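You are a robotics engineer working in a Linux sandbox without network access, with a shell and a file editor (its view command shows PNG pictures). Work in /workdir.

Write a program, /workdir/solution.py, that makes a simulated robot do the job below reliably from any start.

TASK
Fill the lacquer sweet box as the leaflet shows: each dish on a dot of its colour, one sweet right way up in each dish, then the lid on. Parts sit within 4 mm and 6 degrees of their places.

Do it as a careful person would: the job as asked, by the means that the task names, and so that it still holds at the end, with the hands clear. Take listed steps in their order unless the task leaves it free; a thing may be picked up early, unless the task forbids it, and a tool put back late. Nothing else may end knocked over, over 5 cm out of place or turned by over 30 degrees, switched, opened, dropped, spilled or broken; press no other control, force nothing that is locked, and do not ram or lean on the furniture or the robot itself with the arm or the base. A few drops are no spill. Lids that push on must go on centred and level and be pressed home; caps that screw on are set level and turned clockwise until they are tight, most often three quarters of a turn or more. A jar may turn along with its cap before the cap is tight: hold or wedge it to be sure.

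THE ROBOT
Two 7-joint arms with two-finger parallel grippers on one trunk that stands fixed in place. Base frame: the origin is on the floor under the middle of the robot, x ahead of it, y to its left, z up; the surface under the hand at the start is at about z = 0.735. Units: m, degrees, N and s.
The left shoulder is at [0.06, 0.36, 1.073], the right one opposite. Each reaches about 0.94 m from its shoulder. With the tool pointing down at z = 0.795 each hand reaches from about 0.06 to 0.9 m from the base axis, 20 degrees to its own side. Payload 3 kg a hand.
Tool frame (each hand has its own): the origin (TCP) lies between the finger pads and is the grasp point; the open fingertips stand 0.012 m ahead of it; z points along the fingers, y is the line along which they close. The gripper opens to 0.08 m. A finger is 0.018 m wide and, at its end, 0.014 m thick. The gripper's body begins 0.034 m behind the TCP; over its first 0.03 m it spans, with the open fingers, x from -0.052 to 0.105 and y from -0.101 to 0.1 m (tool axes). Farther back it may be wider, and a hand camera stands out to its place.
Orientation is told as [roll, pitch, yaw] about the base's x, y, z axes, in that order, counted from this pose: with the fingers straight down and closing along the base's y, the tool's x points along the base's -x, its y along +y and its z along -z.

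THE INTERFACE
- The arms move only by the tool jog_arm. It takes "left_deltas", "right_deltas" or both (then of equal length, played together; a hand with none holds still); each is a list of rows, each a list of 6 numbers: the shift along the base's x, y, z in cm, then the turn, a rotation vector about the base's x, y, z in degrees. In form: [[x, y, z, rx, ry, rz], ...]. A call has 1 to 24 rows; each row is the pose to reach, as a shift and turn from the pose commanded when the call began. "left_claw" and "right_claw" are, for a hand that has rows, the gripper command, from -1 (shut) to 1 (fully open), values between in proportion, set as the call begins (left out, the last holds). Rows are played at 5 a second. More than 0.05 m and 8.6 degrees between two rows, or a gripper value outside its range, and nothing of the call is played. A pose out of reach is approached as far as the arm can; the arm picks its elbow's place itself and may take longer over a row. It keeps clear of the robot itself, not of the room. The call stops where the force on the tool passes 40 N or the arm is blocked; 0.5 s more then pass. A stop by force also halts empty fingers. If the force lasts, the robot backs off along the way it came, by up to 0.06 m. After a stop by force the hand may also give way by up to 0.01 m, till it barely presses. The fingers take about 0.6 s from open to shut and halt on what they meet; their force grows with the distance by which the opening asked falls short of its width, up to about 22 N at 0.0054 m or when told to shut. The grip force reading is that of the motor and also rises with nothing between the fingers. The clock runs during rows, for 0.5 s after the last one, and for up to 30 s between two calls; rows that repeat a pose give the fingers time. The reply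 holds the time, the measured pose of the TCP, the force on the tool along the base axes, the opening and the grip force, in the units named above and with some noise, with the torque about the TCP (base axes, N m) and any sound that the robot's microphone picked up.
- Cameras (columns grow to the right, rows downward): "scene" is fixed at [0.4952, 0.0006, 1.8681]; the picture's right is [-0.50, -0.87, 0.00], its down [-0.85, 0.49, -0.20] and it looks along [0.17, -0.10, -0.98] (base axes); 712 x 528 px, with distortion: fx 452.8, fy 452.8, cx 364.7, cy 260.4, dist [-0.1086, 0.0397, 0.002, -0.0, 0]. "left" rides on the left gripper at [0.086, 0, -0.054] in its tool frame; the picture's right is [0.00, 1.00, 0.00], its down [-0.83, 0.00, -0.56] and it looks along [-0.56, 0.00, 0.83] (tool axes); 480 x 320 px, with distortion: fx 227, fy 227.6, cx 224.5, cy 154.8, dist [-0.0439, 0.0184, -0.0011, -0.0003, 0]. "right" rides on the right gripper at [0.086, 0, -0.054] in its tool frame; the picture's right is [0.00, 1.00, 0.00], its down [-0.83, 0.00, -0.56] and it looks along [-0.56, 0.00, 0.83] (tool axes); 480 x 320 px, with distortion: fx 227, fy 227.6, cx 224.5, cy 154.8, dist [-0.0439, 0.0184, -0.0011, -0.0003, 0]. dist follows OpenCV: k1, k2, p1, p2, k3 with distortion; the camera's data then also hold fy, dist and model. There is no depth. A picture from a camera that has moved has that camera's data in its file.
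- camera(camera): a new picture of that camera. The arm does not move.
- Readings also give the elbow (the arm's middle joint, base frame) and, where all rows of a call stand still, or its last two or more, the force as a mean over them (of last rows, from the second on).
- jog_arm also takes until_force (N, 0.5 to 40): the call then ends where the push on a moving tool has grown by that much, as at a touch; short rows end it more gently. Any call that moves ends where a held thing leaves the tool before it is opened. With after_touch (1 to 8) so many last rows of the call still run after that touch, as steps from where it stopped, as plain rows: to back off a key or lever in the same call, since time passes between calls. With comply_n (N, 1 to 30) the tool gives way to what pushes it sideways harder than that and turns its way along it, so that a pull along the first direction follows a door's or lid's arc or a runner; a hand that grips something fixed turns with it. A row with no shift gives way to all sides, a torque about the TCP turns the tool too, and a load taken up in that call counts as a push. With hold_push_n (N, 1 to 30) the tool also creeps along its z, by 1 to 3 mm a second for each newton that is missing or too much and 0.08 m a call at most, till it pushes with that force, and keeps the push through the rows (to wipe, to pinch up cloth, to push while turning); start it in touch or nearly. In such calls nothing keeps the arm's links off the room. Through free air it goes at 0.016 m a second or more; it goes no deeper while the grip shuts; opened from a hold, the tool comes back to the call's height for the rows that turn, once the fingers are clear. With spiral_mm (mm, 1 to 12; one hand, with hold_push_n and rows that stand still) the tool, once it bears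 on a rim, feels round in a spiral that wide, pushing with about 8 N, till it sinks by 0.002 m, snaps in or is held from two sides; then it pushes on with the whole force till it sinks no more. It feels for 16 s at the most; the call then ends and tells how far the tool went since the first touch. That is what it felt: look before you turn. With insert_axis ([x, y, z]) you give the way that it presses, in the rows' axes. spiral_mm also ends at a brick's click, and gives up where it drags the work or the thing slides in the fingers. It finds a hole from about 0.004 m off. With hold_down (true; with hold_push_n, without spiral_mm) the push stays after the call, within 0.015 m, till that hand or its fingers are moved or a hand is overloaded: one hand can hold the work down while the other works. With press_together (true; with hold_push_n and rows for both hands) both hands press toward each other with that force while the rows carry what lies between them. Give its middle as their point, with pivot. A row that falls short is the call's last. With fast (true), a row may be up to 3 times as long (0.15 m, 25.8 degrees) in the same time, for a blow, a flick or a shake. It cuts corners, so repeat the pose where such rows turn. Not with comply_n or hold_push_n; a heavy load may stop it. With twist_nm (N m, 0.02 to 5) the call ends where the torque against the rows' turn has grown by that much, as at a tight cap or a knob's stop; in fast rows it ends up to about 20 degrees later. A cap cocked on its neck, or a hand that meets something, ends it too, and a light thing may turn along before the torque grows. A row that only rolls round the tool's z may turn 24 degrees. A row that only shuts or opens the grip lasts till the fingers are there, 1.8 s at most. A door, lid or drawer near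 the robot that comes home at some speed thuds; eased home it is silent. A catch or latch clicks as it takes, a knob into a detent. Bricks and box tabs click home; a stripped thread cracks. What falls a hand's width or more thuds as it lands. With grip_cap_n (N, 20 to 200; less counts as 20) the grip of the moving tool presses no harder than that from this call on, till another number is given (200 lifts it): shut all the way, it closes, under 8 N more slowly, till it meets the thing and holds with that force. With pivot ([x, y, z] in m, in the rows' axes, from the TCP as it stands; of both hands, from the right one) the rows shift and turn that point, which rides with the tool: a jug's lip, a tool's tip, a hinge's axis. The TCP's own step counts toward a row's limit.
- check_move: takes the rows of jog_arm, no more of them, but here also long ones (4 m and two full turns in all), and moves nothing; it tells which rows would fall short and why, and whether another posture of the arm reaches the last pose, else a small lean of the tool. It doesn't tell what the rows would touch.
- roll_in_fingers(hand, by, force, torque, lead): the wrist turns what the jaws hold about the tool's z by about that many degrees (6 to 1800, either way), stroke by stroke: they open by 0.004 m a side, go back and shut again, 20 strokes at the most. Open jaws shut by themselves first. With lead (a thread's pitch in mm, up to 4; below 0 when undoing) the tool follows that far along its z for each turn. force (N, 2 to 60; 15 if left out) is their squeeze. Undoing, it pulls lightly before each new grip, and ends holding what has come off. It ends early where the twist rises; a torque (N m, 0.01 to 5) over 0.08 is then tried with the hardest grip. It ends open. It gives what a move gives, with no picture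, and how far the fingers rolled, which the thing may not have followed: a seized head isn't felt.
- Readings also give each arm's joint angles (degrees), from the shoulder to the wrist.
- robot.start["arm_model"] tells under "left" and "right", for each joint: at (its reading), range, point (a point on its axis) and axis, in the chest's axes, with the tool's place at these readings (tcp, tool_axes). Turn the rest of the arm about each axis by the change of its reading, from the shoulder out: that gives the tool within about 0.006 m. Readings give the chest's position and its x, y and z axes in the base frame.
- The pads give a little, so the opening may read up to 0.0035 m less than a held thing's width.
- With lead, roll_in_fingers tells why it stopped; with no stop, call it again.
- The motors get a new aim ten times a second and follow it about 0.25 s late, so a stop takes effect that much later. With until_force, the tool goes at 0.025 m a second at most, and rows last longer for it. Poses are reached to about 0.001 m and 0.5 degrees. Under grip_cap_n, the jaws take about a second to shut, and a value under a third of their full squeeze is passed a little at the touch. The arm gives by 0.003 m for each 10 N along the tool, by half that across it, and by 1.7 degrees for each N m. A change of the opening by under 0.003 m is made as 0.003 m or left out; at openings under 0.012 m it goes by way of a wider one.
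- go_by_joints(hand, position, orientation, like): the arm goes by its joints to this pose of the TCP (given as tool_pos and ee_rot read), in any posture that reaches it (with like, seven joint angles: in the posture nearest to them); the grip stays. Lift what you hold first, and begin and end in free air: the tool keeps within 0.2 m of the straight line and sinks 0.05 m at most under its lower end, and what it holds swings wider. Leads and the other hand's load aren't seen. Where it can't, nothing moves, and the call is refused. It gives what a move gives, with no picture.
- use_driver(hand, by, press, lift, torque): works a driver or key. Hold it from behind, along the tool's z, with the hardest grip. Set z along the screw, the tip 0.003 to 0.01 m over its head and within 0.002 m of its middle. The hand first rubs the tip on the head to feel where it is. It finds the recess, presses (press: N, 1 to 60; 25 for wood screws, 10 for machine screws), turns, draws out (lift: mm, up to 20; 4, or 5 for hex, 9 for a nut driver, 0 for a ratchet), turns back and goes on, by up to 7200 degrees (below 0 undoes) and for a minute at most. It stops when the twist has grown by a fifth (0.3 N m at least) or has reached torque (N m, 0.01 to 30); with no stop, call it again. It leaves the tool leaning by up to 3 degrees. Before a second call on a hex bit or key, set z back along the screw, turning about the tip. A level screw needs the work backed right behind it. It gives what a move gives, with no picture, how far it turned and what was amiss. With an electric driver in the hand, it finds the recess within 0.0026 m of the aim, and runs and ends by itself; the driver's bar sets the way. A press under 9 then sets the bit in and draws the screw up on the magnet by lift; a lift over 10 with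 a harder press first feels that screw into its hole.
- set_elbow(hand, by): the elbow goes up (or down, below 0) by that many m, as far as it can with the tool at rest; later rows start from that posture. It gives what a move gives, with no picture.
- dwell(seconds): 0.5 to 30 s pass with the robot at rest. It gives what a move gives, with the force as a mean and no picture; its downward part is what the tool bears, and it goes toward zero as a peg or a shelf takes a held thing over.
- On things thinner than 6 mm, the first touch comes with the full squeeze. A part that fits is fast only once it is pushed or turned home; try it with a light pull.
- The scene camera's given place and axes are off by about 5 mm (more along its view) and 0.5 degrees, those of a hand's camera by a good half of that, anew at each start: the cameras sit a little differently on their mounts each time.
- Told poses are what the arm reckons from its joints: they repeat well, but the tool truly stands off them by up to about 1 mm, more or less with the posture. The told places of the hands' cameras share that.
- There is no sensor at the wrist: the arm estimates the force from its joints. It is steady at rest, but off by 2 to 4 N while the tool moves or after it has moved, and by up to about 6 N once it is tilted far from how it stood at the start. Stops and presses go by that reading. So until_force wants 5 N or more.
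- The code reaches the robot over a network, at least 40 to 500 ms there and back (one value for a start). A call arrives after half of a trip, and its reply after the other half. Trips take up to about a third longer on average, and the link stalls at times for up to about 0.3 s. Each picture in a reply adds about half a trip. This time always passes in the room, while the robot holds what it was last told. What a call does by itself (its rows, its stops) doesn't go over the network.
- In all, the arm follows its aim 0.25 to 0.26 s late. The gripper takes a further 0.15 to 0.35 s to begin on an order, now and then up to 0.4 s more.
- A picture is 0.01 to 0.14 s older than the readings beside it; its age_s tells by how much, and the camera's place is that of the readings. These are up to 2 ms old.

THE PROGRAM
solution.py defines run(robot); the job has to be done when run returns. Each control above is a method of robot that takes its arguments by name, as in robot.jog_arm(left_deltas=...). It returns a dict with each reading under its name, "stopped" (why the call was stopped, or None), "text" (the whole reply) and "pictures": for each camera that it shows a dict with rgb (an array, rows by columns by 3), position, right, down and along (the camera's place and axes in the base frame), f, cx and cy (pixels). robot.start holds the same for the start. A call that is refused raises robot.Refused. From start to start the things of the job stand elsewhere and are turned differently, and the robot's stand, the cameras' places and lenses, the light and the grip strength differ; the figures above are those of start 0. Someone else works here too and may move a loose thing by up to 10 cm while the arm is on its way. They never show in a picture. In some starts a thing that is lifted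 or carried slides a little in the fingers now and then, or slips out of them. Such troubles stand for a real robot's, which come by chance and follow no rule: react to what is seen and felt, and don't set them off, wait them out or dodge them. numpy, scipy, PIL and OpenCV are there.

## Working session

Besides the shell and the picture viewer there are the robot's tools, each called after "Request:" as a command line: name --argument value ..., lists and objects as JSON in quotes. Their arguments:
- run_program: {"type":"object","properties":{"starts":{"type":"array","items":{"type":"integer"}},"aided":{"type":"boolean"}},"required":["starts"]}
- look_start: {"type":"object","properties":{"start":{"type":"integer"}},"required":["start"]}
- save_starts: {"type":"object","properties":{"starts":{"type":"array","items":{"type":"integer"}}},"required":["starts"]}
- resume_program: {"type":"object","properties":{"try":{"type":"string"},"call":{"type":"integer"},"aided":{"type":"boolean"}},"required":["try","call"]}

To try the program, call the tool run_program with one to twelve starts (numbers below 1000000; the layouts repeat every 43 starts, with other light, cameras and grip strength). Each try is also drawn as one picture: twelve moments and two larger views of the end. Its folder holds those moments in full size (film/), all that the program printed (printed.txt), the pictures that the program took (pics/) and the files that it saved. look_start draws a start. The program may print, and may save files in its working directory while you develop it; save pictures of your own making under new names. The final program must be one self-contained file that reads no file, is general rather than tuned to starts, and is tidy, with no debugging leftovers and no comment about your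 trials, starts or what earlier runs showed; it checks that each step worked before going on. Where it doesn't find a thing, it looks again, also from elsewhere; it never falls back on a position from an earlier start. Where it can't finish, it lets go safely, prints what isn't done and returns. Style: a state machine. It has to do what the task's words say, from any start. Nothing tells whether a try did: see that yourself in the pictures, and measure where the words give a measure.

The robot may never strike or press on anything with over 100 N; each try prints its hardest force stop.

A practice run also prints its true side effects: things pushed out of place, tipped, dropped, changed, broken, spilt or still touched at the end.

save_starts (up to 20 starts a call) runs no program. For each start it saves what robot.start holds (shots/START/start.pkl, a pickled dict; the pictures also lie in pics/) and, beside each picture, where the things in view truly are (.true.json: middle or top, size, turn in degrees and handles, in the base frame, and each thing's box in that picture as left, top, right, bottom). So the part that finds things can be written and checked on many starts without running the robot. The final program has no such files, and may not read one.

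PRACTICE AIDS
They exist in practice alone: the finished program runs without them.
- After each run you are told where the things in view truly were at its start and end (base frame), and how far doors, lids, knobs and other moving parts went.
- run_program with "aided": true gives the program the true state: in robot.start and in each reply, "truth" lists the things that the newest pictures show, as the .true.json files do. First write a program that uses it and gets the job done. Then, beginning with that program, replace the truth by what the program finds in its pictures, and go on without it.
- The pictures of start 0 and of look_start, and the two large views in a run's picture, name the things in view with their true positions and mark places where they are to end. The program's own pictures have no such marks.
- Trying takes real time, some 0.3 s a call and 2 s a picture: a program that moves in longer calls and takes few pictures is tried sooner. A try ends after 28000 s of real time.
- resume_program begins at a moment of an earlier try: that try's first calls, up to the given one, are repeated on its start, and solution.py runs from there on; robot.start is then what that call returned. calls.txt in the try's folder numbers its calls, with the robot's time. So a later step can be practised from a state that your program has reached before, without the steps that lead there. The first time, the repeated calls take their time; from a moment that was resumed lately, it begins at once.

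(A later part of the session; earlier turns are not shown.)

```bash
cd /workdir; cat src/p2.py
```

```text
# ---------------------------------------------------------------- pictures

# A picture is split into three planes: tint (green against magenta, blind to
# wood, white and black), warmth (red against blue, blind to shade) and light.
TINT, WARMTH, LIGHT = np.eye(3)
ANY_CONTRAST = np.zeros(3)
COLOUR = {"yellow": TINT, "green": TINT, "pink": -TINT, "box": -TINT, "lid": -TINT}


class View:
    """A hand camera's picture with the pose of the tool that carried it."""

    def __init__(self, picture, tcp, tool, opening, mount):
        rgb = np.asarray(picture["rgb"], np.float32)
        red, green, blue = rgb[..., 0], rgb[..., 1], rgb[..., 2]
        total = red + green + blue
        self.planes = np.dstack([green - 0.55 * red - 0.45 * blue,
                                 200 * (red - blue) / (total + 30), total / 10])
        self.focus = np.array([picture["f"], picture.get("fy", picture["f"])])
        self.centre = np.array([picture["cx"], picture["cy"]])
        self.distortion = picture.get("dist", [0.0] * 5)[:4]
        self.tcp, self.tool = tcp, tool
        self.set_mount(*mount)
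        self.clear = np.ones(total.shape, np.float32)
        for side in (-1, 1):
            pad = product((-0.012, 0.012), (-0.003, 0.018), (-0.012, 0.016))
            shank = [*product((-0.012, 0.012), (-0.003, 0.018), (-0.006,)),
                     *product((-0.016, 0.016), (0.012, 0.055), (-0.045,))]
            for block in (list(pad), shank):
                self.hide(tcp + ((np.array(block) + [0, opening / 2, 0]) * [1, side, 1]) @ tool.T)

    def set_mount(self, place, axes):
        self.eye, self.axes = self.tcp + self.tool @ place, self.tool @ axes

    def project(self, points):
        q = (points - self.eye) @ self.axes
        xy = np.clip(q[..., :2] / np.maximum(q[..., 2:], 1e-3), -2.5, 2.5)
        x, y = xy[..., 0], xy[..., 1]
        k1, k2, p1, p2 = self.distortion
        r = x * x + y * y
        gain = 1 + k1 * r + k2 * r * r
        bent = np.stack([x * gain + 2 * p1 * x * y + p2 * (r + 2 * x * x),
                         y * gain + 2 * p2 * x * y + p1 * (r + 2 * y * y)], -1)
        return bent * self.focus + self.centre

    def hide(self, points):
        """Leave out the part of the picture that lies behind these points' hull."""
        cv2.fillConvexPoly(self.clear, cv2.convexHull(self.project(points).astype(np.int32)), 0)

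    def without(self, things):
        """This picture, less what these things cover."""
        view = copy(self)
        view.clear = self.clear.copy()
        for thing in things:
            view.hide(thing.hull())
        return view

    def read(self, pixels):
        """The planes at a grid of pixels, and whether each pixel is in plain view."""
        u, v = np.moveaxis(pixels.astype(np.float32), -1, 0)
        return (cv2.remap(self.planes, u, v, cv2.INTER_LINEAR),
                cv2.remap(self.clear, u, v, cv2.INTER_LINEAR) > 0.99)

    def find_edges(self, points, along, outward, colour, reach):
        """Look across each outline point for the step in colour that belongs to it."""
        pixels = self.project(points)
        tangent = unit(self.project(points + 2e-4 * along) - pixels)
        normal = tangent[:, ::-1] * [1, -1]
        normal *= np.sign(((self.project(points + 2e-4 * outward) - pixels) * normal).sum(1))[:, None]
        offsets = np.arange(-reach - 2, reach + 2.1, 0.5)
        lines = pixels[:, None] + offsets[:, None] * normal[:, None]
        profile, clear = self.read(lines)
        for side in (-1, 1):
            profile += self.read(lines + side * tangent[:, None])[0]
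        steps = (profile[:, :-2] - profile[:, 2:]) / 3
        strength = np.where(colour.any(1)[:, None], (steps * colour[:, None]).sum(2),
                            np.linalg.norm(steps, axis=2))
        strength = cv2.GaussianBlur(strength, (7, 1), 1.0)
        offsets = offsets[1:-1]
        nearness = 1 - 0.3 * (offsets / (reach + 1)) ** 2
        best = np.argmax((strength * nearness)[:, 2:-2], 1) + 2
        before, peak, after = (strength[np.arange(len(best)), best + k] for k in (-1, 0, 1))
        shift = offsets[best] + 0.25 * (before - after) / np.minimum(before - 2 * peak + after, -1e-6)
        clear = clear.all(1)
        found = clear & (peak > 2.0) & (peak >= before) & (peak >= after)
        return pixels + shift[:, None] * normal, normal, found, clear


# An outline is an array of rows: point, direction along the edge, direction out
# of the coloured side, and the colour of that side.

def line(start, end, outward, colour, spacing):
    count = max(4, int(np.linalg.norm(end - start) / spacing))
    points = start + np.linspace(0.08, 0.92, count)[:, None] * (end - start)
    return np.hstack([points, np.tile([*unit(end - start), *outward, *colour], (count, 1))])


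def circle(middle, radius, colour, count=20):
    angles = np.arange(count) * 360 / count
    return np.hstack([middle + radius * heading(angles), heading(angles + 90), heading(angles),
                      np.tile(colour, (count, 1))])


def walls_outline(kind, eye):
    shape, colour, height = SHAPE[kind], COLOUR[kind], HEIGHT[kind]
    spacing = 0.002 if kind in DISHES else 0.004
    rim, inner = shape.corners(), shape.corners(shape.wall)
    foot = shape.corners(TAPER[kind], -height)
    slope = (shape.normals @ eye - shape.distances) / max(eye[2], 0.01)
    hidden = slope < TAPER[kind] / height + 0.02
    rows = []
    for k, normal in enumerate(shape.normals):
        j = (k + 1) % len(rim)
        if shape.wall:
            rows.append(line(inner[k], inner[j], -normal, colour, spacing))
        if hidden[k]:
            rows.append(line(rim[k], rim[j], normal, colour, spacing))
        elif slope[k] > 0.3 and kind != "box":
            rows.append(line(foot[k], foot[j], normal, colour, spacing))
            for corner, other, neighbour in ((k, j, k - 1), (j, k, j)):
                if hidden[neighbour]:
                    rows.append(line(foot[corner], rim[corner], unit(rim[corner] - rim[other]),
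                                     colour, spacing))
    return rows


def across(sight, count):
    """A ring of unit vectors square to a line of sight."""
    toward = unit(sight)
    first = unit(np.cross(toward, [1.0, 0.01, 0.0]))
    return heading(np.arange(count) * 360 / count) @ [first, np.cross(toward, first), toward]


def sweet_outline(kind, eye):
    radius, rounding, half = RADIUS[kind], ROUNDING[kind], HEIGHT[kind] / 2
    sight = eye + half * UP
    toward, round_about = unit(sight), across(sight, 48)
    outward = unit(round_about + toward * radius / np.linalg.norm(sight))
    points = ((radius - rounding) * unit(outward * [1, 1, 0]) + rounding * outward
              + ((half - rounding) * np.sign(outward[:, 2:]) - half) * UP)
    colour = ANY_CONTRAST if kind == "pastry" else WARMTH - 0.5 * TINT
    rows = [np.hstack([points, np.cross(toward, round_about), outward, np.tile(colour, (48, 1))])]
    if kind == "pastry":
        rows.append(circle(np.zeros(3), 0.005, -TINT, 32))
    return rows


def outline(kind, eye, dots=()):
    """The edges that a thing shows to an eye, in the thing's own frame."""
    if kind in SWEETS:
        return np.vstack(sweet_outline(kind, eye))
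    if kind == "board":
        corners = SHAPE[kind].corners()
        return np.vstack([line(corners[k], corners[(k + 1) % 4], normal, WARMTH, 0.01)
                          for k, normal in enumerate(SHAPE[kind].normals)])
    rows = walls_outline(kind, eye)
    if kind == "lid":
        rows += [circle(np.zeros(3), 0.0968, TINT, 72), circle(np.zeros(3), 0.0948, -TINT, 72)]
        rows += [circle(0.062 * heading(angle), 0.0043, TINT, 10) for angle in SIX]
    for colour, place in dots:
        rows.append(circle(place - DOT_DEPTH * UP, DOT_RADIUS, COLOUR[colour]))
    return np.vstack(rows)


# How far a fit may move a pose: x, y, z, and the turns about them in radians.
LEVEL = np.array([0.05, 0.05, 0.0, 0.0, 0.0, 0.5])
LOOSE = np.array([0.05, 0.05, 0.01, 0.15, 0.15, 0.5])
UPRIGHT = np.array([0.05, 0.05, 0.005, 0.0, 0.0, 0.5])
ROUND = np.array([0.05, 0.05, 0.0003, 0.0, 0.0, 0.0])
SEATED = np.array([0.001, 0.001, 0.0, 0.0, 0.0, 0.02])
GRIPPED = np.array([0.003, 0.003, 0.0003, 0.0, 0.0, 0.05])
FIXED = np.zeros(6)
MOUNT = np.array([0.005, 0.005, 0.005, 0.01, 0.01, 0.01])
BLUR = 0.3      # pixels by which blur may widen all coloured areas


def fit(thing, views, slack=LEVEL, reaches=(6, 4, 2, 2), dots=(), mount=None, depth=1.0):
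    """Fit a thing's outline, down to a depth under its top, to pictures.

    With a mount, fit the camera's mount too and return both.
    """
    slack = np.r_[slack, np.zeros(6) if mount is None else MOUNT, BLUR]
    free = np.flatnonzero(slack)

    def posed(x):
        new_mount = mount and (mount[0] + x[6:9], turned(x[9:12]) @ mount[1])
        for view in views if mount else ():
            view.set_mount(*new_mount)
        return Thing(thing.kind, thing.top + x[:3], turned(x[3:6]) @ thing.axes), new_mount

    def misses(x):
        guess = posed(x)[0]
        return np.concatenate([((view.project(guess.to_base(points)) - edge) * normal).sum(1)
                               for view, points, edge, normal in pairs]) + x[12]

    x = np.zeros(13)
    for reach in reaches:
        guess, pairs, in_view, total = posed(x)[0], [], 0, 0
        for view in views:
            rows = outline(thing.kind, guess.to_own(view.eye), dots)
            rows = rows[rows[:, 2] > -depth]
            edge, normal, found, clear = view.find_edges(
                guess.to_base(rows[:, :3]), rows[:, 3:6] @ guess.axes.T,
                rows[:, 6:9] @ guess.axes.T, rows[:, 9:], reach)
            pairs.append((view, rows[found, :3], edge[found], normal[found]))
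            in_view, total = in_view + clear.sum(), total + len(rows)
        for _ in range(4):
            miss = misses(x)
            slopes = np.stack([(misses(x + 1e-6 * np.eye(13)[k]) - miss) / 1e-6 for k in free], 1)
            weighted = slopes.T / (1 + (miss / max(0.5, reach / 3)) ** 2)
            prior = slack[free] ** -2.0
            x[free] -= np.linalg.solve(weighted @ slopes + np.diag(prior), weighted @ miss + prior * x[free])
    miss = misses(x)
    result, new_mount = posed(x)
    result.match = float((np.abs(miss) < (1.6 if thing.kind in SWEETS else 1.0)).sum() / max(in_view, 1))
    result.shown = in_view / total
    result.evidence = result.match * in_view
    return (result, new_mount) if mount else result


# ---------------------------------------------------------------- finding things

class Plan:
    """Pictures laid onto a level plane, as a map of square cells."""

    def __init__(self, views, middle, half, z, cell):
        self.cell = cell
        x, y = (middle[k] + np.arange(-half[k], half[k], cell) for k in (0, 1))
        self.points = np.stack([*np.meshgrid(x, y, indexing="ij"), np.full((len(x), len(y)), z)], -1)
        self.planes = np.zeros(self.points.shape, np.float32)
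        self.clear = np.zeros(self.points.shape[:2], bool)
        for view in views:
            planes, clear = view.read(view.project(self.points))
            self.planes[clear] = planes[clear]
            self.clear |= clear
        self.tint, self.warmth, self.light = np.moveaxis(self.planes, -1, 0)

    def stencil(self, half):
        """Offsets of the cells of a square stencil from its middle."""
        steps = np.arange(-int(half / self.cell), int(half / self.cell) + 1) * self.cell
        return np.stack([*np.meshgrid(steps, steps, indexing="ij"), np.zeros((len(steps),) * 2)], -1)

    def contrast(self, values, plus, minus):
        """Mean of the values under one mask less their mean under another, at each cell."""
        kernel = (plus / plus.sum() - minus / minus.sum()).astype(np.float32)
        return cv2.filter2D((values * self.clear).astype(np.float32), -1, kernel,
                            borderType=cv2.BORDER_CONSTANT)

    def peaks(self, score, least, spacing, most):
        score = score.copy()
        for _ in range(most):
            cell = np.unravel_index(np.argmax(score), score.shape)
            if score[cell] < least:
                return
            yield cell
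            score[np.linalg.norm(self.points - self.points[cell], axis=-1) < spacing] = -np.inf

    def match_shape(self, kind, values, plus, minus, yaws, least, most):
        """Poses where the values are high in one band round the outline and low in another."""
        shape = SHAPE[kind]
        size = np.linalg.norm(shape.corners(), axis=1).max()
        offsets = self.stencil(size + max(minus[1], 0) + self.cell)
        scores = []
        for yaw in yaws:
            beyond = shape.outside(offsets @ about("z", yaw))
            scores.append(self.contrast(values, *((beyond >= low) & (beyond <= high)
                                                  for low, high in (plus, minus))))
        scores = np.array(scores)
        return [Thing(kind, self.points[cell], about("z", yaws[scores[:, cell[0], cell[1]].argmax()]))
                for cell in self.peaks(scores.max(0), least, 0.7 * size, most)]


# Colour and place of the box's dots; the box's x axis points to a green one.
DOTS = [("yellow", np.zeros(3))] + [(("green", "pink")[k % 2], DOT_RING * heading(SIX[k])) for k in range(6)]


def confirmed(things, least):
    """The things that their pictures bear out, best first, one to a place."""
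    kept = []
    for thing in sorted(things, key=lambda t: -t.evidence):
        if (thing.match > least and thing.shown > 0.45
                and all(other.outside(thing.middle) > 0.008 for other in kept)):
            kept.append(thing)
    return kept


def search_plan(view, z, cell):
    """A plan of the part of a level plane that a picture shows best."""
    ahead = view.axes[:, 2] * (z - view.eye[2]) / min(view.axes[2, 2], -0.3)
    half = np.clip(1.1 * np.linalg.norm(ahead), 0.18, 0.45)
    return Plan([view], view.eye + ahead, (half, half), z, cell)


def find_box(view, dots, near_yaw=None):
    """The box by its red rim; its dots, or else its former yaw, tell which way round it is."""
    plan = search_plan(view, BOARD_Z + HEIGHT["box"], 0.003)
    guesses = plan.match_shape("box", np.clip(-plan.tint / 30, 0, 1), (-0.005, 0.0), (-0.02, -0.01),
                               np.arange(-30, 30, 4.0), 0.2, 2)
    fits = []
    for guess in guesses:
        rim = fit(guess, [view], reaches=(8, 5, 3))
        yaws = (rim.yaw, rim.yaw + 60) if near_yaw is None else (wrap(rim.yaw, 60, near_yaw),)
        fits += [fit(standing("box", rim.top, yaw), [view], dots=dots) for yaw in yaws]
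    return confirmed(fits, 0.35)[:1]


def find_lid(view, support=BOARD_Z):
    plan = search_plan(view, support + HEIGHT["lid"], 0.004)
    guesses = plan.match_shape("lid", np.clip(-plan.tint / 25, 0, 1), (-0.04, 0.0), (0.008, 0.02),
                               np.arange(-30, 30, 5.0), 0.35, 2)
    return confirmed([fit(guess, [view], reaches=(12, 8, 4, 2, 2)) for guess in guesses], 0.38)[:1]


def find_board(views, near):
    plan = Plan(views, near, (0.45, 0.75), BOARD_Z, 0.01)
    guess = plan.match_shape("board", np.clip(plan.warmth / 20, 0, 1), (-0.03, 0.0), (0.005, 0.03),
                             np.arange(-30, 31, 2.0), -np.inf, 1)[0]
    return fit(guess, views, reaches=(14, 8, 4, 3))


def find_dishes(view, kinds=DISHES, slack=LEVEL, support=BOARD_Z):
    plan = search_plan(view, support + HEIGHT["pink"], 0.002)
    guesses = []
    for kind in kinds:
        values = np.clip(plan.planes @ COLOUR[kind] / 16, -0.3, 1)
        guesses += plan.match_shape(kind, values, (-0.003, 0.0), (-0.011, -0.006),
                                    np.arange(0, SYMMETRY[kind], 6.0), 0.15, 6)
    fits = [fit(guess, [view], slack) for guess in guesses]
    return confirmed([dish for dish in fits if dish.shown > 0.65], 0.55)


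def sweet_kind(middle, view):
    """Tell by its colours which sweet, if any, lies at this place."""
    points = middle + np.sqrt(np.linspace(0.01, 1, 16))[:, None, None] * 0.016 * across(view.eye - middle, 32)
    planes, clear = view.read(view.project(points))
    if clear.mean() < 0.8:
        return None
    tint, warmth, light = planes[clear].T
    hue = tint / (light + 3)
    if 6 < np.median(warmth) < 36 and -0.1 < np.median(hue) < 0.35 and np.percentile(hue, 2) < -0.3:
        return "pastry"
    if np.median(warmth) > 42 and -0.8 < np.median(hue) < -0.1:
        calyx = (np.percentile(hue, 95) - np.median(hue)
                 - np.percentile(warmth, 5) / np.percentile(warmth, 70))
        return "persimmon" if calyx > -0.62 else "mooncake"
    return None


def resting_poses(kind, point, board):
    """How a sweet may lie near a point: on the board, aslant on its edge, or on the table."""
    shape = SHAPE["board"]
    beyond = shape.normals @ board.to_own(point) - shape.distances
    overhang, outward = beyond.max(), board.axes @ shape.normals[beyond.argmax()]
    poses = []
    if overhang < 0.012:
        poses.append(standing(kind, point))
    if -0.004 < overhang < 0.03:
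        axes = turned(np.cross(UP, outward) * np.arctan2(0.007, np.clip(overhang, 0.009, 0.019)))
        middle = at_height(point, TABLE_Z + 0.007 + HEIGHT[kind] / 2)
        poses.append(Thing(kind, middle + axes[:, 2] * HEIGHT[kind] / 2, axes))
    if overhang > 0.012:
        poses.append(standing(kind, point, support=TABLE_Z))
    return poses


def mark_of(sweet):
    """The point that a sweet is found by: a pastry's red dot, or else its middle."""
    return sweet.top if sweet.kind == "pastry" else sweet.middle


def fit_sweet(kind, point, views, board, slack=ROUND):
    """The sweet whose mark shows at this point in the last picture."""
    fits, eye = [], views[-1].eye
    for pose in resting_poses(kind, point, board):
        mark = mark_of(pose)
        pose.top += eye + (point - eye) * (mark[2] - eye[2]) / (point[2] - eye[2]) - mark
        fits.append(fit(pose, views, slack, (10, 6, 3, 2)))

    def merit(sweet):
        overhang = board.outside(sweet.middle)
        low, high = ((0.003, 0.022) if sweet.tilt > 5 else
                     (-1.0, 0.003) if sweet.top[2] - HEIGHT[kind] > TABLE_Z + 0.006 else (0.017, 1.0))
        return sweet.match - 50 * max(low - overhang, overhang - high, 0.0)

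    return max(fits, key=merit)


def find_sweets(view, board, slack=ROUND):
    plan = search_plan(view, BOARD_Z + 0.012, 0.002)
    radius = np.linalg.norm(plan.stencil(0.038), axis=-1)
    hue = plan.tint / (plan.light + 3)
    orange = np.clip((plan.warmth - 12 * hue - 42) / 12, 0, 1) * (hue > -0.9) * (hue < 0.1)
    score = plan.contrast(orange, radius < 0.02, (radius > 0.03) & (radius < 0.038))
    marks = [("persimmon", plan.points[cell]) for cell in plan.peaks(score, 0.25, 0.035, 12)]
    plan = search_plan(view, BOARD_Z + HEIGHT["pastry"], 0.0015)
    radius = np.linalg.norm(plan.stencil(0.015), axis=-1)
    ring = (radius > 0.009) & (radius < 0.015)
    red = np.clip(-plan.tint / (plan.light + 3), 0, 1)
    score = plan.contrast(red, radius < 0.004, ring)
    score -= 4 * cv2.filter2D(red, -1, ring.astype(np.float32) / ring.sum())
    marks += [("pastry", plan.points[cell]) for cell in plan.peaks(score, 0.3, 0.035, 8)]
    found = []
    for guess, point in marks:
        if apart(point, view.eye) > 1.25 * (view.eye[2] - point[2]):
            continue
        sweet = fit_sweet(guess, point, [view], board, slack)
        kind = sweet_kind(sweet.middle, view)
        if kind == "mooncake" and guess == "persimmon":
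            found.append(fit_sweet(kind, sweet.middle, [view], board, slack))
        elif kind == guess:
            found.append(sweet)
    return confirmed(found, 0.45)
```

```bash
cd /workdir; cat src/p3.py
```

```text
# ---------------------------------------------------------------- the arms

DOWNWARD = np.diag([-1.0, 1.0, -1.0])       # the tool's axes at no roll, pitch or yaw
TIP = 0.012                                 # from the TCP to the fingertips
TRAVEL_Z = 0.838
WRIST_BACK, WRIST_SIDE, ARM_LENGTH = 0.207, 0.088, 0.7145
WRIST_PLAY = 158.0                          # yaw to either side of the wrist's middle


@dataclass
class Pose:
    """A pose of the tool. The yaw is not wrapped, as the wrist cannot turn round and round.

    Pitch leans the fingers away from the camera, roll leans them along the line of closing.
    """
    point: np.ndarray
    yaw: float = 0.0
    pitch: float = 0.0
    roll: float = 0.0

    @property
    def angles(self):
        return np.array([self.yaw, self.pitch, self.roll])

    @property
    def axes(self):
        return Rotation.from_euler("ZYX", self.angles * [1, -1, 1], degrees=True).as_matrix() @ DOWNWARD

    def at(self, z):
        return replace(self, point=at_height(self.point, z))

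    def shifted(self, shift):
        return replace(self, point=self.point + shift)


def pose_of(point, axes, near_yaw):
    yaw, pitch, roll = Rotation.from_matrix(axes @ DOWNWARD).as_euler("ZYX", degrees=True)
    return Pose(np.array(point, float), wrap(yaw, 360, near_yaw), -pitch, roll)


class Arm:
    def __init__(self, robot, name, readings):
        self.robot, self.name, self.readings = robot, name, readings
        self.side = 1 if name == "left" else -1
        start = robot.start
        self.shoulder = (np.array(start["chest position"])
                         + np.array(start["arm_model"][name]["point"][1]) @ np.array(start["chest axes"]))
        picture, pose = start["pictures"][name], self.pose
        camera = Rotation.from_matrix(np.array([picture[k] for k in ("right", "down", "along")]).T)
        self.mount = ((np.array(picture["position"]) - pose.point) @ pose.axes,
                      pose.axes.T @ camera.as_matrix())
        self.calibrated = False

    def reading(self, name):
        return self.readings[f"{self.name}_{name}"]

    @property
    def pose(self):
        point = self.reading("tool_pos")
        axes = Rotation.from_euler("xyz", self.reading("ee_rot"), degrees=True).as_matrix() @ DOWNWARD
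        return pose_of(point, axes, self.middle_yaw(point))

    def middle_yaw(self, point):
        """The tool's yaw with the last joint in the middle of its range."""
        x, y = np.asarray(point)[:2] - self.shoulder[:2]
        return np.degrees(np.arctan2(y, x)) - 45 * self.side

    def reaches(self, pose):
        along = pose.axes[:, 2]
        wrist = pose.point - WRIST_BACK * along - self.shoulder
        length = np.hypot(np.linalg.norm(np.cross(wrist, along)) - WRIST_SIDE, wrist @ along)
        return length < ARM_LENGTH and abs(pose.yaw - self.middle_yaw(pose.point)) < WRIST_PLAY

    def within_reach(self, pose):
        """The pose, drawn toward the shoulder as far as it takes to reach it."""
        inward = 0.005 * unit((self.shoulder - pose.point) * [1, 1, 0])
        for _ in range(80):
            if self.reaches(pose):
                break
            pose = pose.shifted(inward)
        return pose

    def jog(self, rows, opening=None, **options):
        options[f"{self.name}_deltas"] = [[float(v) for v in row] for row in rows]
        if opening is not None:
            options[f"{self.name}_claw"] = float(np.clip(opening / 0.04 - 1, -1, 1))
        reply = self.robot.jog_arm(**options)
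        self.readings.update(reply)
        return reply["stopped"]

    def move(self, goal, opening=None, step=0.04, touch=None):
        """Go straight to a pose. True if it got there, False if something stopped it."""
        options = {} if touch is None else {"until_force": touch}
        while True:
            now = self.pose
            shift, turn = goal.point - now.point, goal.angles - now.angles
            count = int(max(np.linalg.norm(shift) / step, np.abs(turn).sum() / 8)) + 1
            rows = []
            for share in np.arange(1, min(count, 20) + 1) / count:
                axes = Pose(None, *(now.angles + share * turn)).axes
                rows.append([*(100 * share * shift),
                             *Rotation.from_matrix(axes @ now.axes.T).as_rotvec(degrees=True)])
            if self.jog(rows + rows[-1:] * (count <= 20), opening, **options):
                return False
            if count <= 20:
                return True

    def rise(self, z, opening=None):
        return self.pose.point[2] > z - 0.003 or self.move(self.pose.at(z), opening, step=0.02)

    def travel(self, goal, opening=None):
        """Go to a pose over the top of everything on the board."""
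        if not self.rise(TRAVEL_Z):
            return False
        if goal.point[2] < TRAVEL_Z - 0.02 and not self.move(goal.at(TRAVEL_Z), opening):
            return False
        return self.move(goal, opening)

    def grip(self, opening):
        self.jog([[0.0] * 6] * 4, opening)

    def wiggle(self, radius, depth):
        """Press down by a little and go round in a widening spiral, then back to its middle."""
        share = np.sqrt(np.linspace(0, 1, 22))
        points = np.vstack([radius * share[:, None] * heading(3 * 360 * share), np.zeros((2, 3))])
        self.jog(np.hstack([100 * (points - depth * UP), np.zeros_like(points)]))

    def park(self):
        self.travel(Pose(self.shoulder + [0.34, 0.13 * self.side, -0.09]))

    def view(self, picture):
        pose = self.pose
        return View(picture, pose.point, pose.axes, self.reading("opening"), self.mount)

    def look(self):
        return self.view(self.robot.camera(camera=self.name)["pictures"][self.name])


# ---------------------------------------------------------------- planning

@dataclass
class Grip:
    """A way to hold a thing."""
    name: str
    offset: np.ndarray      # of the TCP from the thing's top, in its frame
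    yaws: tuple             # of the tool against the thing
    approach: float         # opening before and after
    closed: float           # opening asked for
    holds: tuple            # openings that show the thing is held
    leans: list


def leans(pitches, rolls):
    pairs = product({0, *pitches, *(-p for p in pitches)}, {0, *rolls, *(-r for r in rolls)})
    return sorted(pairs, key=lambda pair: lean_cost(*pair))


def lean_cost(pitch, roll):
    return abs(pitch) + 2.5 * abs(roll)


def spreading(kind):
    """Both fingers inside the dish, spread against two parallel walls.

    A fan dish is held high up, or the outer finger would meet the box's rim.
    """
    yaws, z = (tuple(SIX + 30), -0.001) if kind == "yellow" else ((90.0, 270.0), 0.003)
    return Grip("spread", z * UP, yaws, 0.012, 0.05, (0.024, 0.038), leans((5, 10, 14), (3, 6, 8, 10)))


def pinches(kind):
    """One wall of the dish between the fingers; this allows a long lean."""
    shape = SHAPE[kind]
    corners = shape.corners(shape.wall / 2, -0.005)
    return [Grip("pinch", (corners[k] + corners[(k + 1) % len(corners)]) / 2, (angle + 90, angle + 270),
                 0.024, 0.0, (0.0008, 0.007), leans((8, 15, 20, 25, 30), (4,)))
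            for k, angle in enumerate(shape.angles)]


RELEASE_OPENING = 0.05
SOFT_OPENING = {"mooncake": 0.0402, "pastry": 0.036, "persimmon": 0.0402}
TIPS_OVER_FOOT = {"mooncake": 0.012, "pastry": 0.009, "persimmon": 0.008}


def around(sweet, board):
    """A light grip round a sweet; one that lies aslant is taken along the line that it tilts about."""
    z, yaws = sweet.foot[2] + TIPS_OVER_FOOT[sweet.kind] + TIP, tuple(np.arange(0, 360, 15.0))
    if is_aslant(sweet, board):
        z = max(BOARD_Z + 0.002 + TIP, sweet.middle[2] + 0.007)
        beyond = SHAPE["board"].normals @ board.to_own(sweet.middle) - SHAPE["board"].distances
        outward = board.yaw + SHAPE["board"].angles[beyond.argmax()]
        yaws = (outward, outward + 180)
    return Grip("around", at_height(sweet.middle, z) - sweet.top, yaws, 0.062, SOFT_OPENING[sweet.kind],
                (0.0, 0.05), leans((5, 10, 15, 20), (4, 8)))


def is_aslant(sweet, board):
    return sweet.tilt > 8 or 0.001 < board.outside(sweet.middle) < 0.017


KNOB = Grip("knob", 0.014 * UP, tuple(np.arange(0, 360, 30.0)), 0.055, 0.0, (0.02, 0.032), leans((5, 10), ()))
KNOB_RADIUS, KNOB_HEIGHT = 0.014, 0.027


def grips_for(thing, board):
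    """The ways to hold a thing; only the first one goes into the box."""
    if thing.kind in SWEETS:
        return [around(thing, board)]
    return [KNOB] if thing.kind == "lid" else [spreading(thing.kind), *pinches(thing.kind)]


BODY = np.array([*product(np.linspace(-0.052, 0.105, 17), np.linspace(-0.1, 0.1, 21), (-0.034,)),
                 *product((-0.06, 0.12), np.linspace(-0.1, 0.1, 5), (-0.07, -0.12))])
FINGER = np.array([*product((-0.009, 0.0, 0.009), (0.0, 0.007, 0.014), (TIP, -0.004)),
                   *product((-0.01, 0.0, 0.01), (0.02, 0.028), (-0.02,))])


def finger_points(opening):
    return np.vstack([(FINGER + [0, opening / 2, 0]) * [1, side, 1] for side in (-1, 1)])


def yaw_of(thing):
    return 0.0 if thing.kind in SWEETS else thing.yaw


def grasp_pose(arm, thing, grip, yaw, pitch, roll):
    """The pose that takes this grip, with the tool at this yaw against the thing."""
    frame = np.eye(3) if thing.kind in SWEETS else thing.axes
    point = thing.top + frame @ grip.offset
    return pose_of(point, frame @ Pose(point, yaw, pitch, roll).axes, arm.middle_yaw(point))


class Room:
    """What a hand has to keep clear of."""

    def __init__(self, board, things):
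        self.board, self.things = board, things

    def clearance(self, pose, opening, but=()):
        """The least distance between the hand and any thing, counted up to 15 mm."""
        points = pose.point + np.vstack([BODY, finger_points(opening)]) @ pose.axes.T
        z = points[:, 2]
        gaps = [0.015, z.min() - TABLE_Z, np.maximum(self.board.outside(points), z - BOARD_Z).min()]
        behind = self.board.to_own(points)[:, 0] - BOARD_HALF[0]
        # the leaflet leans back from behind the board
        gaps.append(np.maximum(0.023 - behind, np.minimum(z - 0.79, (z - TABLE_Z) / 2 + 0.02 - behind)).min())
        for thing in self.things:
            if any(thing is other for other in but) or apart(thing.top, pose.point) > 0.3:
                continue
            beyond = thing.outside(points)
            if thing.kind == "box":
                beyond = np.abs(beyond + 0.0025) - 0.004
            if thing.kind == "lid":
                knob = np.linalg.norm((points - thing.top)[:, :2], axis=1) - KNOB_RADIUS
                gaps.append(np.maximum(knob, z - thing.top[2] - KNOB_HEIGHT).min())
            gaps.append(np.maximum(beyond, z - thing.hull()[:, 2].max()).min())
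        return min(gaps)

    def is_free(self, thing, but):
        """Whether a thing could stand there, wholly on the board and apart from the rest."""
        rim = thing.hull()
        rim = np.vstack([rim, (rim + np.roll(rim, 1, 0)) / 2, thing.top])
        return self.board.outside(rim).max() < -0.008 and all(
            other.outside(rim).min() > 0.015 and thing.outside(other.hull()).min() > 0.015
            for other in self.things if other is not but and apart(other.top, thing.top) < 0.3)


@dataclass
class Carry:
    """One thing taken from where it is to a goal."""
    arm: Arm
    thing: Thing
    grip: Grip
    yaw: float          # of the tool against the thing, as it is taken
    place: Pose         # of the tool at the goal
    goal: Thing
    slot: int           # of the box; None for a place on the board
    cost: float

    @property
    def pick(self):
        return grasp_pose(self.arm, self.thing, self.grip, self.yaw, self.place.pitch, self.place.roll)


def pose_cost(arm, room, pose, opening, but):
    """How awkward a pose is; None if it cannot be taken."""
    if not arm.reaches(pose):
        return None
    gap = room.clearance(pose, opening, but)
    if gap < 0.0009:
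        return None
    return 1500 * max(0.0, 0.008 - gap) + (abs(pose.yaw - arm.middle_yaw(pose.point)) / 80) ** 2


def over_rim(pose):
    """The pose, at the height where the fingertips just clear a seated dish: they don't fit into it."""
    lowest = (finger_points(RELEASE_OPENING) @ pose.axes.T)[:, 2].min()
    return pose.at(BOX_FLOOR_Z + HEIGHT["pink"] + 0.0015 - lowest)


def plan_carry(arm, room, thing, grip, goal, slot=None):
    """The least awkward way to take a thing to a goal so that it arrives level, or None."""
    best = None
    for pitch, roll in grip.leans:
        lean = lean_cost(pitch, roll)
        if best and lean > best.cost:
            break
        picks = [(pose_cost(arm, room, grasp_pose(arm, thing, grip, yaw, pitch, roll), grip.approach, [thing]), yaw)
                 for yaw in grip.yaws]
        picks = [pick for pick in picks if pick[0] is not None]
        if thing.kind in SWEETS:
            options = product(sorted(picks)[:1], np.arange(0, 360, 15.0))
        else:
            repeats = np.arange(0, 360, SYMMETRY[thing.kind])
            options = [(pick, pick[1] + repeat) for pick in picks for repeat in repeats]
        for (pick_cost, yaw), goal_yaw in options:
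            place = grasp_pose(arm, goal, grip, goal_yaw, pitch, roll)
            if thing.kind in SWEETS and slot is not None:
                place = over_rim(place)
            place_cost = pose_cost(arm, room, place, min(grip.approach, RELEASE_OPENING), [thing])
            if place_cost is None:
                continue
            pick_yaw = grasp_pose(arm, thing, grip, yaw, pitch, roll).yaw
            cost = lean + pick_cost + place_cost + abs(place.yaw - pick_yaw) / 120
            if best is None or cost < best.cost:
                best = Carry(arm, thing, grip, yaw, place, goal, slot, cost)
    return best


def plan_relay(arms, room, thing, usable):
    """Move a thing to a free place on the board from where it is usable, or None."""
    board, right = room.board, arms[0]
    spots = board.to_base([(x, y, 0.0) for x in np.arange(-0.12, 0.06, 0.03) for y in np.arange(-0.39, 0.4, 0.03)])
    spots = [spot for spot in spots if right.reaches(Pose(spot + 0.03 * unit(spot - right.shoulder)))]
    spots.sort(key=lambda spot: apart(spot, thing.top))
    grips = grips_for(thing, board)
    turns = (0,) if thing.kind in SWEETS else (0, 40, -40, 80, -80, 120, -120, 180)
    options = []
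    for spot in spots:
        for turn in turns:
            level = standing(thing.kind, spot, yaw_of(thing) + turn)
            if not (room.is_free(level, thing) and usable(level)):
                continue
            goal = level
            if thing.kind in SWEETS and is_aslant(thing, board):
                goal = replace(thing, top=at_height(spot, thing.top[2] + BOARD_Z - TABLE_Z))
            for arm, grip in product(arms, grips):
                carry = plan_carry(arm, room, thing, grip, goal)
                if carry:
                    options.append(replace(carry, cost=carry.cost + 6 * (arm is not right)))
            if options:
                return min(options, key=lambda carry: carry.cost)
    return None


def aim(pose, held, goal):
    """The tool pose that brings a held thing from where it hangs to its goal."""
    if held.kind in SWEETS:
        return pose.shifted((goal.middle - held.middle) * [1, 1, 0])
    turn = about("z", wrap(goal.yaw - held.yaw, SYMMETRY[held.kind]))
    if held.tilt > 1.5:
        turn = turn @ turned(np.cross(held.axes[:, 2], UP))
    return pose_of(goal.foot + turn @ (pose.point - held.foot), turn @ pose.axes, pose.yaw)
```

```bash
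cd /workdir; cat src/p4.py
```

```text
# ---------------------------------------------------------------- the job

# The leaflet's order: the dishes by colour, then the sweets, then the lid.
STEPS = ([(colour, [k for k, dot in enumerate(DOTS) if dot[0] == colour]) for colour in DISHES]
         + [(FILLING[colour], [k for k, dot in enumerate(DOTS) if dot[0] == colour])
            for colour in ("pink", "green", "yellow")]
         + [("lid", [0])])
LID_TOP_Z = 0.798
RIB_HEIGHT = 0.007
TOLERANCE = 0.004
TOUCH = 6.5             # newtons that end a guarded move
LEAST_SQUEEZE = 2.0     # newtons that hold a sweet
MOST_SETBACKS = 30


class Job:
    """The state machine. Each state is a method that returns the next state."""

    def __init__(self, robot):
        self.robot = robot
        readings = dict(robot.start)
        self.right, self.left = Arm(robot, "right", readings), Arm(robot, "left", readings)
        self.box = self.board = self.carry = None
        self.held = None        # place and axes of the held part in the tool's frame
        self.loose = []         # the parts that are still to be put in
        self.done = set()       # (kind, slot) of the parts that are in place
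        self.busy = None        # the arm that is over the board
        self.surveys = 0        # since the last step that worked
        self.setbacks = 0

    def run(self):
        state = self.locate_box
        while state:
            try:
                state = state()
            except self.robot.Refused as refusal:
                state = self.setback(f"a move was refused: {refusal}", self.let_go)

    def setback(self, reason, state):
        self.setbacks += 1
        print(f"setback: {reason}")
        return state if self.setbacks < MOST_SETBACKS or state == self.let_go else self.finish

    # ------------------------------------------------------------ what is known

    def goal(self, kind, slot):
        """The pose that a part is to have in the box."""
        if kind == "lid":
            return Thing(kind, at_height(self.box.top, LID_TOP_Z), self.box.axes)
        place = DOTS[slot][1]
        if kind in SWEETS:
            return standing(kind, self.box.to_base(place), support=BOX_FLOOR_Z + DISH_FLOOR)
        return standing(kind, self.box.to_base(place * FAN_RING / DOT_RING),
                        self.box.yaw + SIX[slot - 1], BOX_FLOOR_Z)

    def open_steps(self):
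        steps = [(kind, [k for k in slots if (kind, k) not in self.done]) for kind, slots in STEPS]
        return [(kind, slots) for kind, slots in steps if slots]

    def bare_dots(self):
        return [dot for k, dot in enumerate(DOTS) if (dot[0], k) not in self.done]

    def room(self):
        seated = [self.goal(kind, slot) for kind, slot in self.done if kind in DISHES]
        return Room(self.board, [self.box, *self.loose, *seated])

    def use(self, arm):
        """Give one arm the room over the board."""
        other = self.left if arm is self.right else self.right
        if self.busy is not arm:
            other.park()
            self.busy = arm
        return arm

    def track_box(self, view):
        """Bring the box's pose up to date from a picture. False if it doesn't show there."""
        view = view.without([self.goal(kind, slot) for kind, slot in self.done if kind in DISHES])
        box = fit(self.box, [view], dots=self.bare_dots(), reaches=(8, 4, 2, 2))
        if box.match < 0.5 or box.evidence < 30:
            found = find_box(view, self.bare_dots(), self.box.yaw)
            if not found:
                return False
            box = found[0]
        self.box = box
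        return True

    def overview(self, yaw=0.0):
        """A picture of the whole box."""
        arm = self.use(self.right)
        arm.travel(arm.within_reach(Pose(at_height(self.box.top, 0.93), yaw, -15)), 0.08)
        return arm.look()

    # ------------------------------------------------------------ looking

    def locate_box(self):
        views = [arm.view(self.robot.start["pictures"][arm.name]) for arm in (self.right, self.left)]
        lookouts = [(0.55, -0.2), (0.7, -0.1), (0.55, 0.1), (0.55, -0.5), (0.4, -0.2)]
        arm = self.use(self.right)
        while views or lookouts:
            if not views:
                arm.travel(Pose(at_height(lookouts.pop(0), 1.05), 0, -10), 0.08)
                views.append(arm.look())
            found = find_box(views.pop(0), DOTS)
            if found:
                self.box = found[0]
                return self.calibrate
        print("the box was not found")
        return self.finish

    def calibrate(self):
        """Find how the right camera sits on its mount, from pictures of the box all round."""
        arm, views = self.right, [self.overview()]
        if not self.track_box(views[0]):
            return self.setback("the box is not where it was", self.locate_box)
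        box, mount = self.box, arm.mount
        for yaw, z in ((-70, 0.87), (0, 0.88), (85, 0.85), (160, 0.88)):
            arm.travel(arm.within_reach(Pose(at_height(box.top, z), yaw)))
            views.append(arm.look())
            box, mount = fit(box, views, reaches=(16, 10, 6, 3), dots=DOTS, mount=mount)
        box, mount = fit(box, views, reaches=(3, 2, 2), dots=DOTS, mount=mount)
        if min(fit(box, [view], FIXED, (2,), DOTS).match for view in views) < 0.5:
            return self.setback("the pictures of the box don't agree", self.calibrate)
        self.box, arm.mount, arm.calibrated = box, mount, True
        return self.survey

    def survey(self):
        """Look over the board and list the parts that lie about; each repeat looks from other places."""
        arm, views = self.use(self.right), []
        shift = 0.05 * heading(120.0 * self.surveys) * (self.surveys > 0)
        self.surveys += 1
        front = [(-0.17, y, -20) for y in (0.36, 0.12, -0.15, -0.42)]
        for x, y, pitch in front + [(-0.04, y, -12) for y in (-0.36, -0.02, 0.28)]:
            point = at_height(self.box.top + shift + [x, y, 0], 0.97)
            arm.travel(arm.within_reach(Pose(point, 0, pitch)), 0.08)
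            views.append(arm.look())
        if not self.track_box(views[5]) and not self.track_box(self.overview()):
            return self.setback("the box is not where it was", self.locate_box)
        self.board = self.board or find_board(views, self.box.top)
        found = []
        for view in views:
            for thing in find_lid(view) + find_dishes(view) + find_sweets(view, self.board):
                steepness = unit(view.eye - thing.top)[2]
                size = 100 if thing.kind == "lid" else 1 if thing.kind in SWEETS else 5
                found.append(replace(thing, evidence=size * thing.evidence * steepness ** 2))
        self.loose = [thing for thing in confirmed(found, 0.0)
                      if self.box.outside(thing.middle) > 0.005 and self.board.outside(thing.middle) < 0.12
                      and self.board.to_own(thing.middle)[0] < BOARD_HALF[0] + 0.03]
        return self.choose

    def sight(self, arm, thing, views):
        """Find a loose part again in the newest picture, also if it was moved."""
        view = views[-1]
        if thing.kind in SWEETS:
            slack = ROUND if arm.calibrated else ROUND + [0, 0, 0.005, 0, 0, 0]
            found = find_sweets(view, self.board, slack)
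        else:
            slack = LEVEL if arm.calibrated else UPRIGHT
            same = fit(thing, [view], slack, (10, 6, 3, 2) if arm.calibrated else (20, 12, 6, 3, 2))
            if same.match > 0.6 and same.shown > 0.25:
                found = [same]
            else:
                found = find_lid(view) if thing.kind == "lid" else find_dishes(view, [thing.kind], slack)
        others = [other for other in self.loose if other is not thing] + [self.box]
        found = [new for new in found if apart(new.top, thing.top) < 0.13
                 and all(other.outside(new.middle) > 0 for other in others)]
        seen = min(found, key=lambda new: apart(new.top, thing.top), default=None)
        if seen and seen.kind in SWEETS and len(views) > 1 and apart(seen.top, thing.top) < 0.012:
            return fit_sweet(seen.kind, mark_of(seen), views, self.board, slack)
        return seen

    def feels_held(self):
        """Whether the fingers' readings show the part between them."""
        arm, grip = self.carry.arm, self.carry.grip
        return (grip.holds[0] < arm.reading("opening") < grip.holds[1]
                and (grip.name == "spread" or arm.reading("finger_force") > LEAST_SQUEEZE / 2))

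    def check_hand(self, view):
        """The held part as a picture shows it, or None if it doesn't show in the fingers."""
        kind = self.carry.thing.kind
        guess = Thing(kind, view.tcp + view.tool @ self.held[0], view.tool @ self.held[1])
        if kind in SWEETS:
            held = fit(guess, [view], ROUND, (12, 8, 4, 2, 2))
            return held if sweet_kind(held.middle, view) and held.match > 0.3 else None
        held = fit(guess, [view], GRIPPED)
        for reaches in ((6, 4, 2, 2), (24, 16, 10, 6, 3, 2)):
            if held.match < 0.85:
                slid = fit(guess, [view], LOOSE, reaches)
                if slid.match > held.match + 0.15:
                    held = slid
                    self.held = ((held.top - view.tcp) @ view.tool, view.tool.T @ held.axes)
        return held if held.match > 0.35 else None

    def line_up(self):
        """Look at the held part and the box in one picture, and give the pose that puts it in.

        None if the part has left its place in the fingers, or the box its place on the board.
        """
        carry, view = self.carry, self.right.look()
        held = self.check_hand(view) if self.feels_held() else None
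        if held is None or (held.kind != "lid" and not self.track_box(view.without([held]))):
            return None
        if held.kind in SWEETS and apart(held.top, view.tcp + view.tool @ self.held[0]) > 0.003:
            return None
        goal = self.goal(held.kind, carry.slot)
        return aim(self.right.pose, held, goal) if apart(goal.top, carry.goal.top) < 0.02 else None

    def see_placed(self, kind, slot, view):
        """Whether a picture shows a part in its place."""
        goal = self.goal(kind, slot)
        if kind == "lid":
            seen = fit(goal, [view], LOOSE, (8, 5, 3, 2))
            return (seen.match > 0.4 and seen.tilt < 2 and seen.top[2] < goal.top[2] + TOLERANCE
                    and apart(seen.top, goal.top) < TOLERANCE)
        if kind in DISHES:
            seen = fit(goal, [view], SEATED, (3, 2), depth=0.003)
            return seen.match > 0.5 and apart(seen.top, goal.top) < TOLERANCE
        seen = fit(goal, [view], ROUND, (16, 8, 5, 3, 2))
        return seen.match > 0.4 and sweet_kind(seen.middle, view) == kind

    # ------------------------------------------------------------ deciding

    def plan_direct(self, thing, slots, room):
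        if thing.kind in SWEETS and is_aslant(thing, self.board):
            return None
        grip = grips_for(thing, self.board)[0]
        plans = [plan_carry(self.right, room, thing, grip, self.goal(thing.kind, slot), slot) for slot in slots]
        return min(filter(None, plans), key=lambda carry: carry.cost, default=None)

    def choose(self):
        """Plan the next step of the leaflet; bring a part nearer first where that is needed."""
        if not self.open_steps():
            return self.finish
        kind, slots = self.open_steps()[0]
        room = self.room()
        things = sorted((t for t in self.loose if t.kind == kind), key=lambda t: apart(t.top, self.box.top))
        plans = [self.plan_direct(thing, slots, room) for thing in things]
        self.carry = min(filter(None, plans), key=lambda carry: carry.cost, default=None)
        for thing in things:
            if self.carry is None:
                rest = Room(self.board, [other for other in room.things if other is not thing])
                self.carry = plan_relay([self.right, self.left], room, thing,
                                        lambda moved: self.plan_direct(moved, slots, rest))
        if self.carry:
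            return self.approach
        if self.surveys > 3:
            return self.finish
        return self.setback(f"no {kind} part {'can be taken' if things else 'is in sight'}", self.survey)

    # ------------------------------------------------------------ handling

    def approach(self):
        """Come down over the part, looking again on the way."""
        carry = self.carry
        arm, thing, planned, views = self.use(carry.arm), carry.thing, replace(carry.thing), []
        for height, go in ((0.085, arm.travel), (0.035, arm.move)):
            if not go(carry.pick.shifted(height * UP), carry.grip.approach):
                return self.setback("the hand met something on its way", self.survey)
            views.append(arm.look())
            seen = self.sight(arm, thing, views)
            if seen is None:
                return self.setback(f"the {thing.kind} part is not where it was", self.survey)
            changed = (seen.kind != planned.kind or apart(seen.top, planned.top) > 0.012
                       or abs(wrap(yaw_of(seen) - yaw_of(planned))) > 10
                       or (len(views) > 1 and abs(seen.tilt - planned.tilt) > 15))
            if not arm.calibrated and not changed:
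                seen.top[2] = thing.top[2]
            thing.kind, thing.top, thing.axes = seen.kind, seen.top, seen.axes
            if changed:
                return self.setback(f"the {thing.kind} part lies otherwise than thought", self.choose)
        return self.grasp

    def grasp(self):
        carry = self.carry
        arm, thing, grip, pick = carry.arm, carry.thing, carry.grip, carry.pick
        arm.move(pick.shifted(0.025 * UP), touch=TOUCH)
        arm.move(pick, step=0.004, touch=TOUCH)
        if arm.pose.point[2] > pick.point[2] + 0.003:
            arm.rise(TRAVEL_Z)
            return self.setback(f"the fingers met something at the {thing.kind} part", self.choose)
        arm.grip(grip.closed)
        for tighter in (0.0008, 0.0016):
            if thing.kind in SWEETS and arm.reading("finger_force") < LEAST_SQUEEZE:
                arm.grip(grip.closed + 0.004)
                arm.grip(grip.closed - tighter)
        pose = arm.pose
        self.held = ((thing.top - at_height(pick.point, pose.point[2])) @ pick.axes, pick.axes.T @ thing.axes)
        self.loose.remove(thing)
        if not (self.feels_held() and arm.rise(TRAVEL_Z) and self.feels_held()):
            return self.setback(f"the {thing.kind} part is not in the fingers", self.let_go)
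        if carry.slot is None:
            return self.set_down
        return self.drop_sweet if thing.kind in SWEETS else self.put_lid if thing.kind == "lid" else self.seat_dish

    def release(self):
        arm, grip = self.carry.arm, self.carry.grip
        arm.grip(min(grip.approach, RELEASE_OPENING))
        self.held = None
        arm.rise(TRAVEL_Z)

    def set_down(self):
        """Put a part down on the board, to be taken afresh."""
        carry = self.carry
        if not (carry.arm.travel(carry.place.shifted(0.02 * UP)) and self.feels_held()):
            return self.setback(f"the {carry.thing.kind} part left the fingers", self.let_go)
        carry.arm.move(carry.place.shifted(0.001 * UP), step=0.003, touch=TOUCH)
        self.release()
        self.loose.append(standing(carry.goal.kind, carry.goal.top, yaw_of(carry.goal)))
        return self.choose

    def seat_dish(self):
        """Lower the dish between the ribs by sight; where it rests on one, feel for the way in."""
        arm, seated = self.right, self.carry.place
        for attempt in range(5):
            seated = arm.travel(seated.shifted(0.053 * UP)) and self.line_up()
            if not seated:
                return self.setback("the dish and the box don't show together", self.let_go)
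            arm.move(seated.shifted(0.048 * UP))
            for height, step in ((0.016, 0.006), (0.009, 0.002), (0.001, 0.0013)):
                if not arm.move(seated.shifted(height * UP), step=step, touch=TOUCH):
                    break
            if abs(arm.pose.point[2] - seated.point[2] - RIB_HEIGHT) < RIB_HEIGHT / 2 and self.feels_held():
                arm.wiggle(0.0024, 0.0018)
                arm.move(arm.pose.at(seated.point[2] + 0.001), step=0.0013, touch=TOUCH)
            if arm.pose.point[2] - seated.point[2] < RIB_HEIGHT / 2:
                self.release()
                return self.inspect
        return self.setback("the dish does not go down", self.let_go)

    def drop_sweet(self):
        """Let the sweet down into its dish from just over the rim."""
        arm = self.right
        pose = arm.travel(self.carry.place.shifted(0.038 * UP)) and self.line_up()
        if not pose:
            return self.setback("the sweet and the box don't show together", self.let_go)
        lowest = over_rim(pose)
        arm.move(pose.shifted(-0.005 * UP))
        for height, step in ((0.008, 0.006), (0.0, 0.003)):
            if not arm.move(lowest.shifted(height * UP), step=step, touch=TOUCH):
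                break
        if arm.pose.point[2] > lowest.point[2] + 0.004 and self.feels_held():
            return self.setback("the sweet does not go down", self.let_go)
        self.release()
        return self.inspect

    def put_lid(self):
        arm = self.right
        seated = arm.travel(self.carry.place.shifted(0.033 * UP)) and self.line_up()
        if not seated:
            return self.setback("the lid does not show in the hand", self.let_go)
        arm.move(seated.shifted(0.028 * UP))
        arm.move(seated.shifted(0.016 * UP), step=0.004, touch=TOUCH)
        arm.move(seated.shifted(-0.003 * UP), step=0.002, touch=10)
        if arm.pose.point[2] > seated.point[2] + 0.003:
            return self.setback("the lid does not go down", self.let_go)
        self.release()
        return self.inspect

    def inspect(self):
        """Check from above that the new part is in its place, and that the others still are."""
        new = (self.carry.thing.kind, self.carry.slot)
        self.done.add(new)
        doubtful = {new} if new[0] == "lid" else set(self.done)
        for yaw in (0, 60, -60, 120):
            view = self.overview(yaw)
            if new[0] == "lid" or self.track_box(view):
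                doubtful = {part for part in doubtful if not self.see_placed(*part, view)}
            if not doubtful:
                self.surveys = 0
                return self.choose
        self.done -= doubtful
        return self.setback(f"not in place: {sorted(doubtful)}", self.survey)

    def let_go(self):
        """Empty the hand; a part that it still holds goes back to where it was taken."""
        if self.held is not None:
            arm, pick = self.carry.arm, self.carry.pick
            if self.feels_held():
                arm.travel(pick.shifted(0.02 * UP))
                arm.move(pick.shifted(0.001 * UP), step=0.003, touch=TOUCH)
            self.release()
        return self.survey if self.setbacks < MOST_SETBACKS else self.finish

    def finish(self):
        for arm in (self.left, self.right):
            arm.park()
        for kind, slots in self.open_steps():
            print(f"not done: {len(slots)} x {kind}")
        return None


def run(robot):
    Job(robot).run()
```

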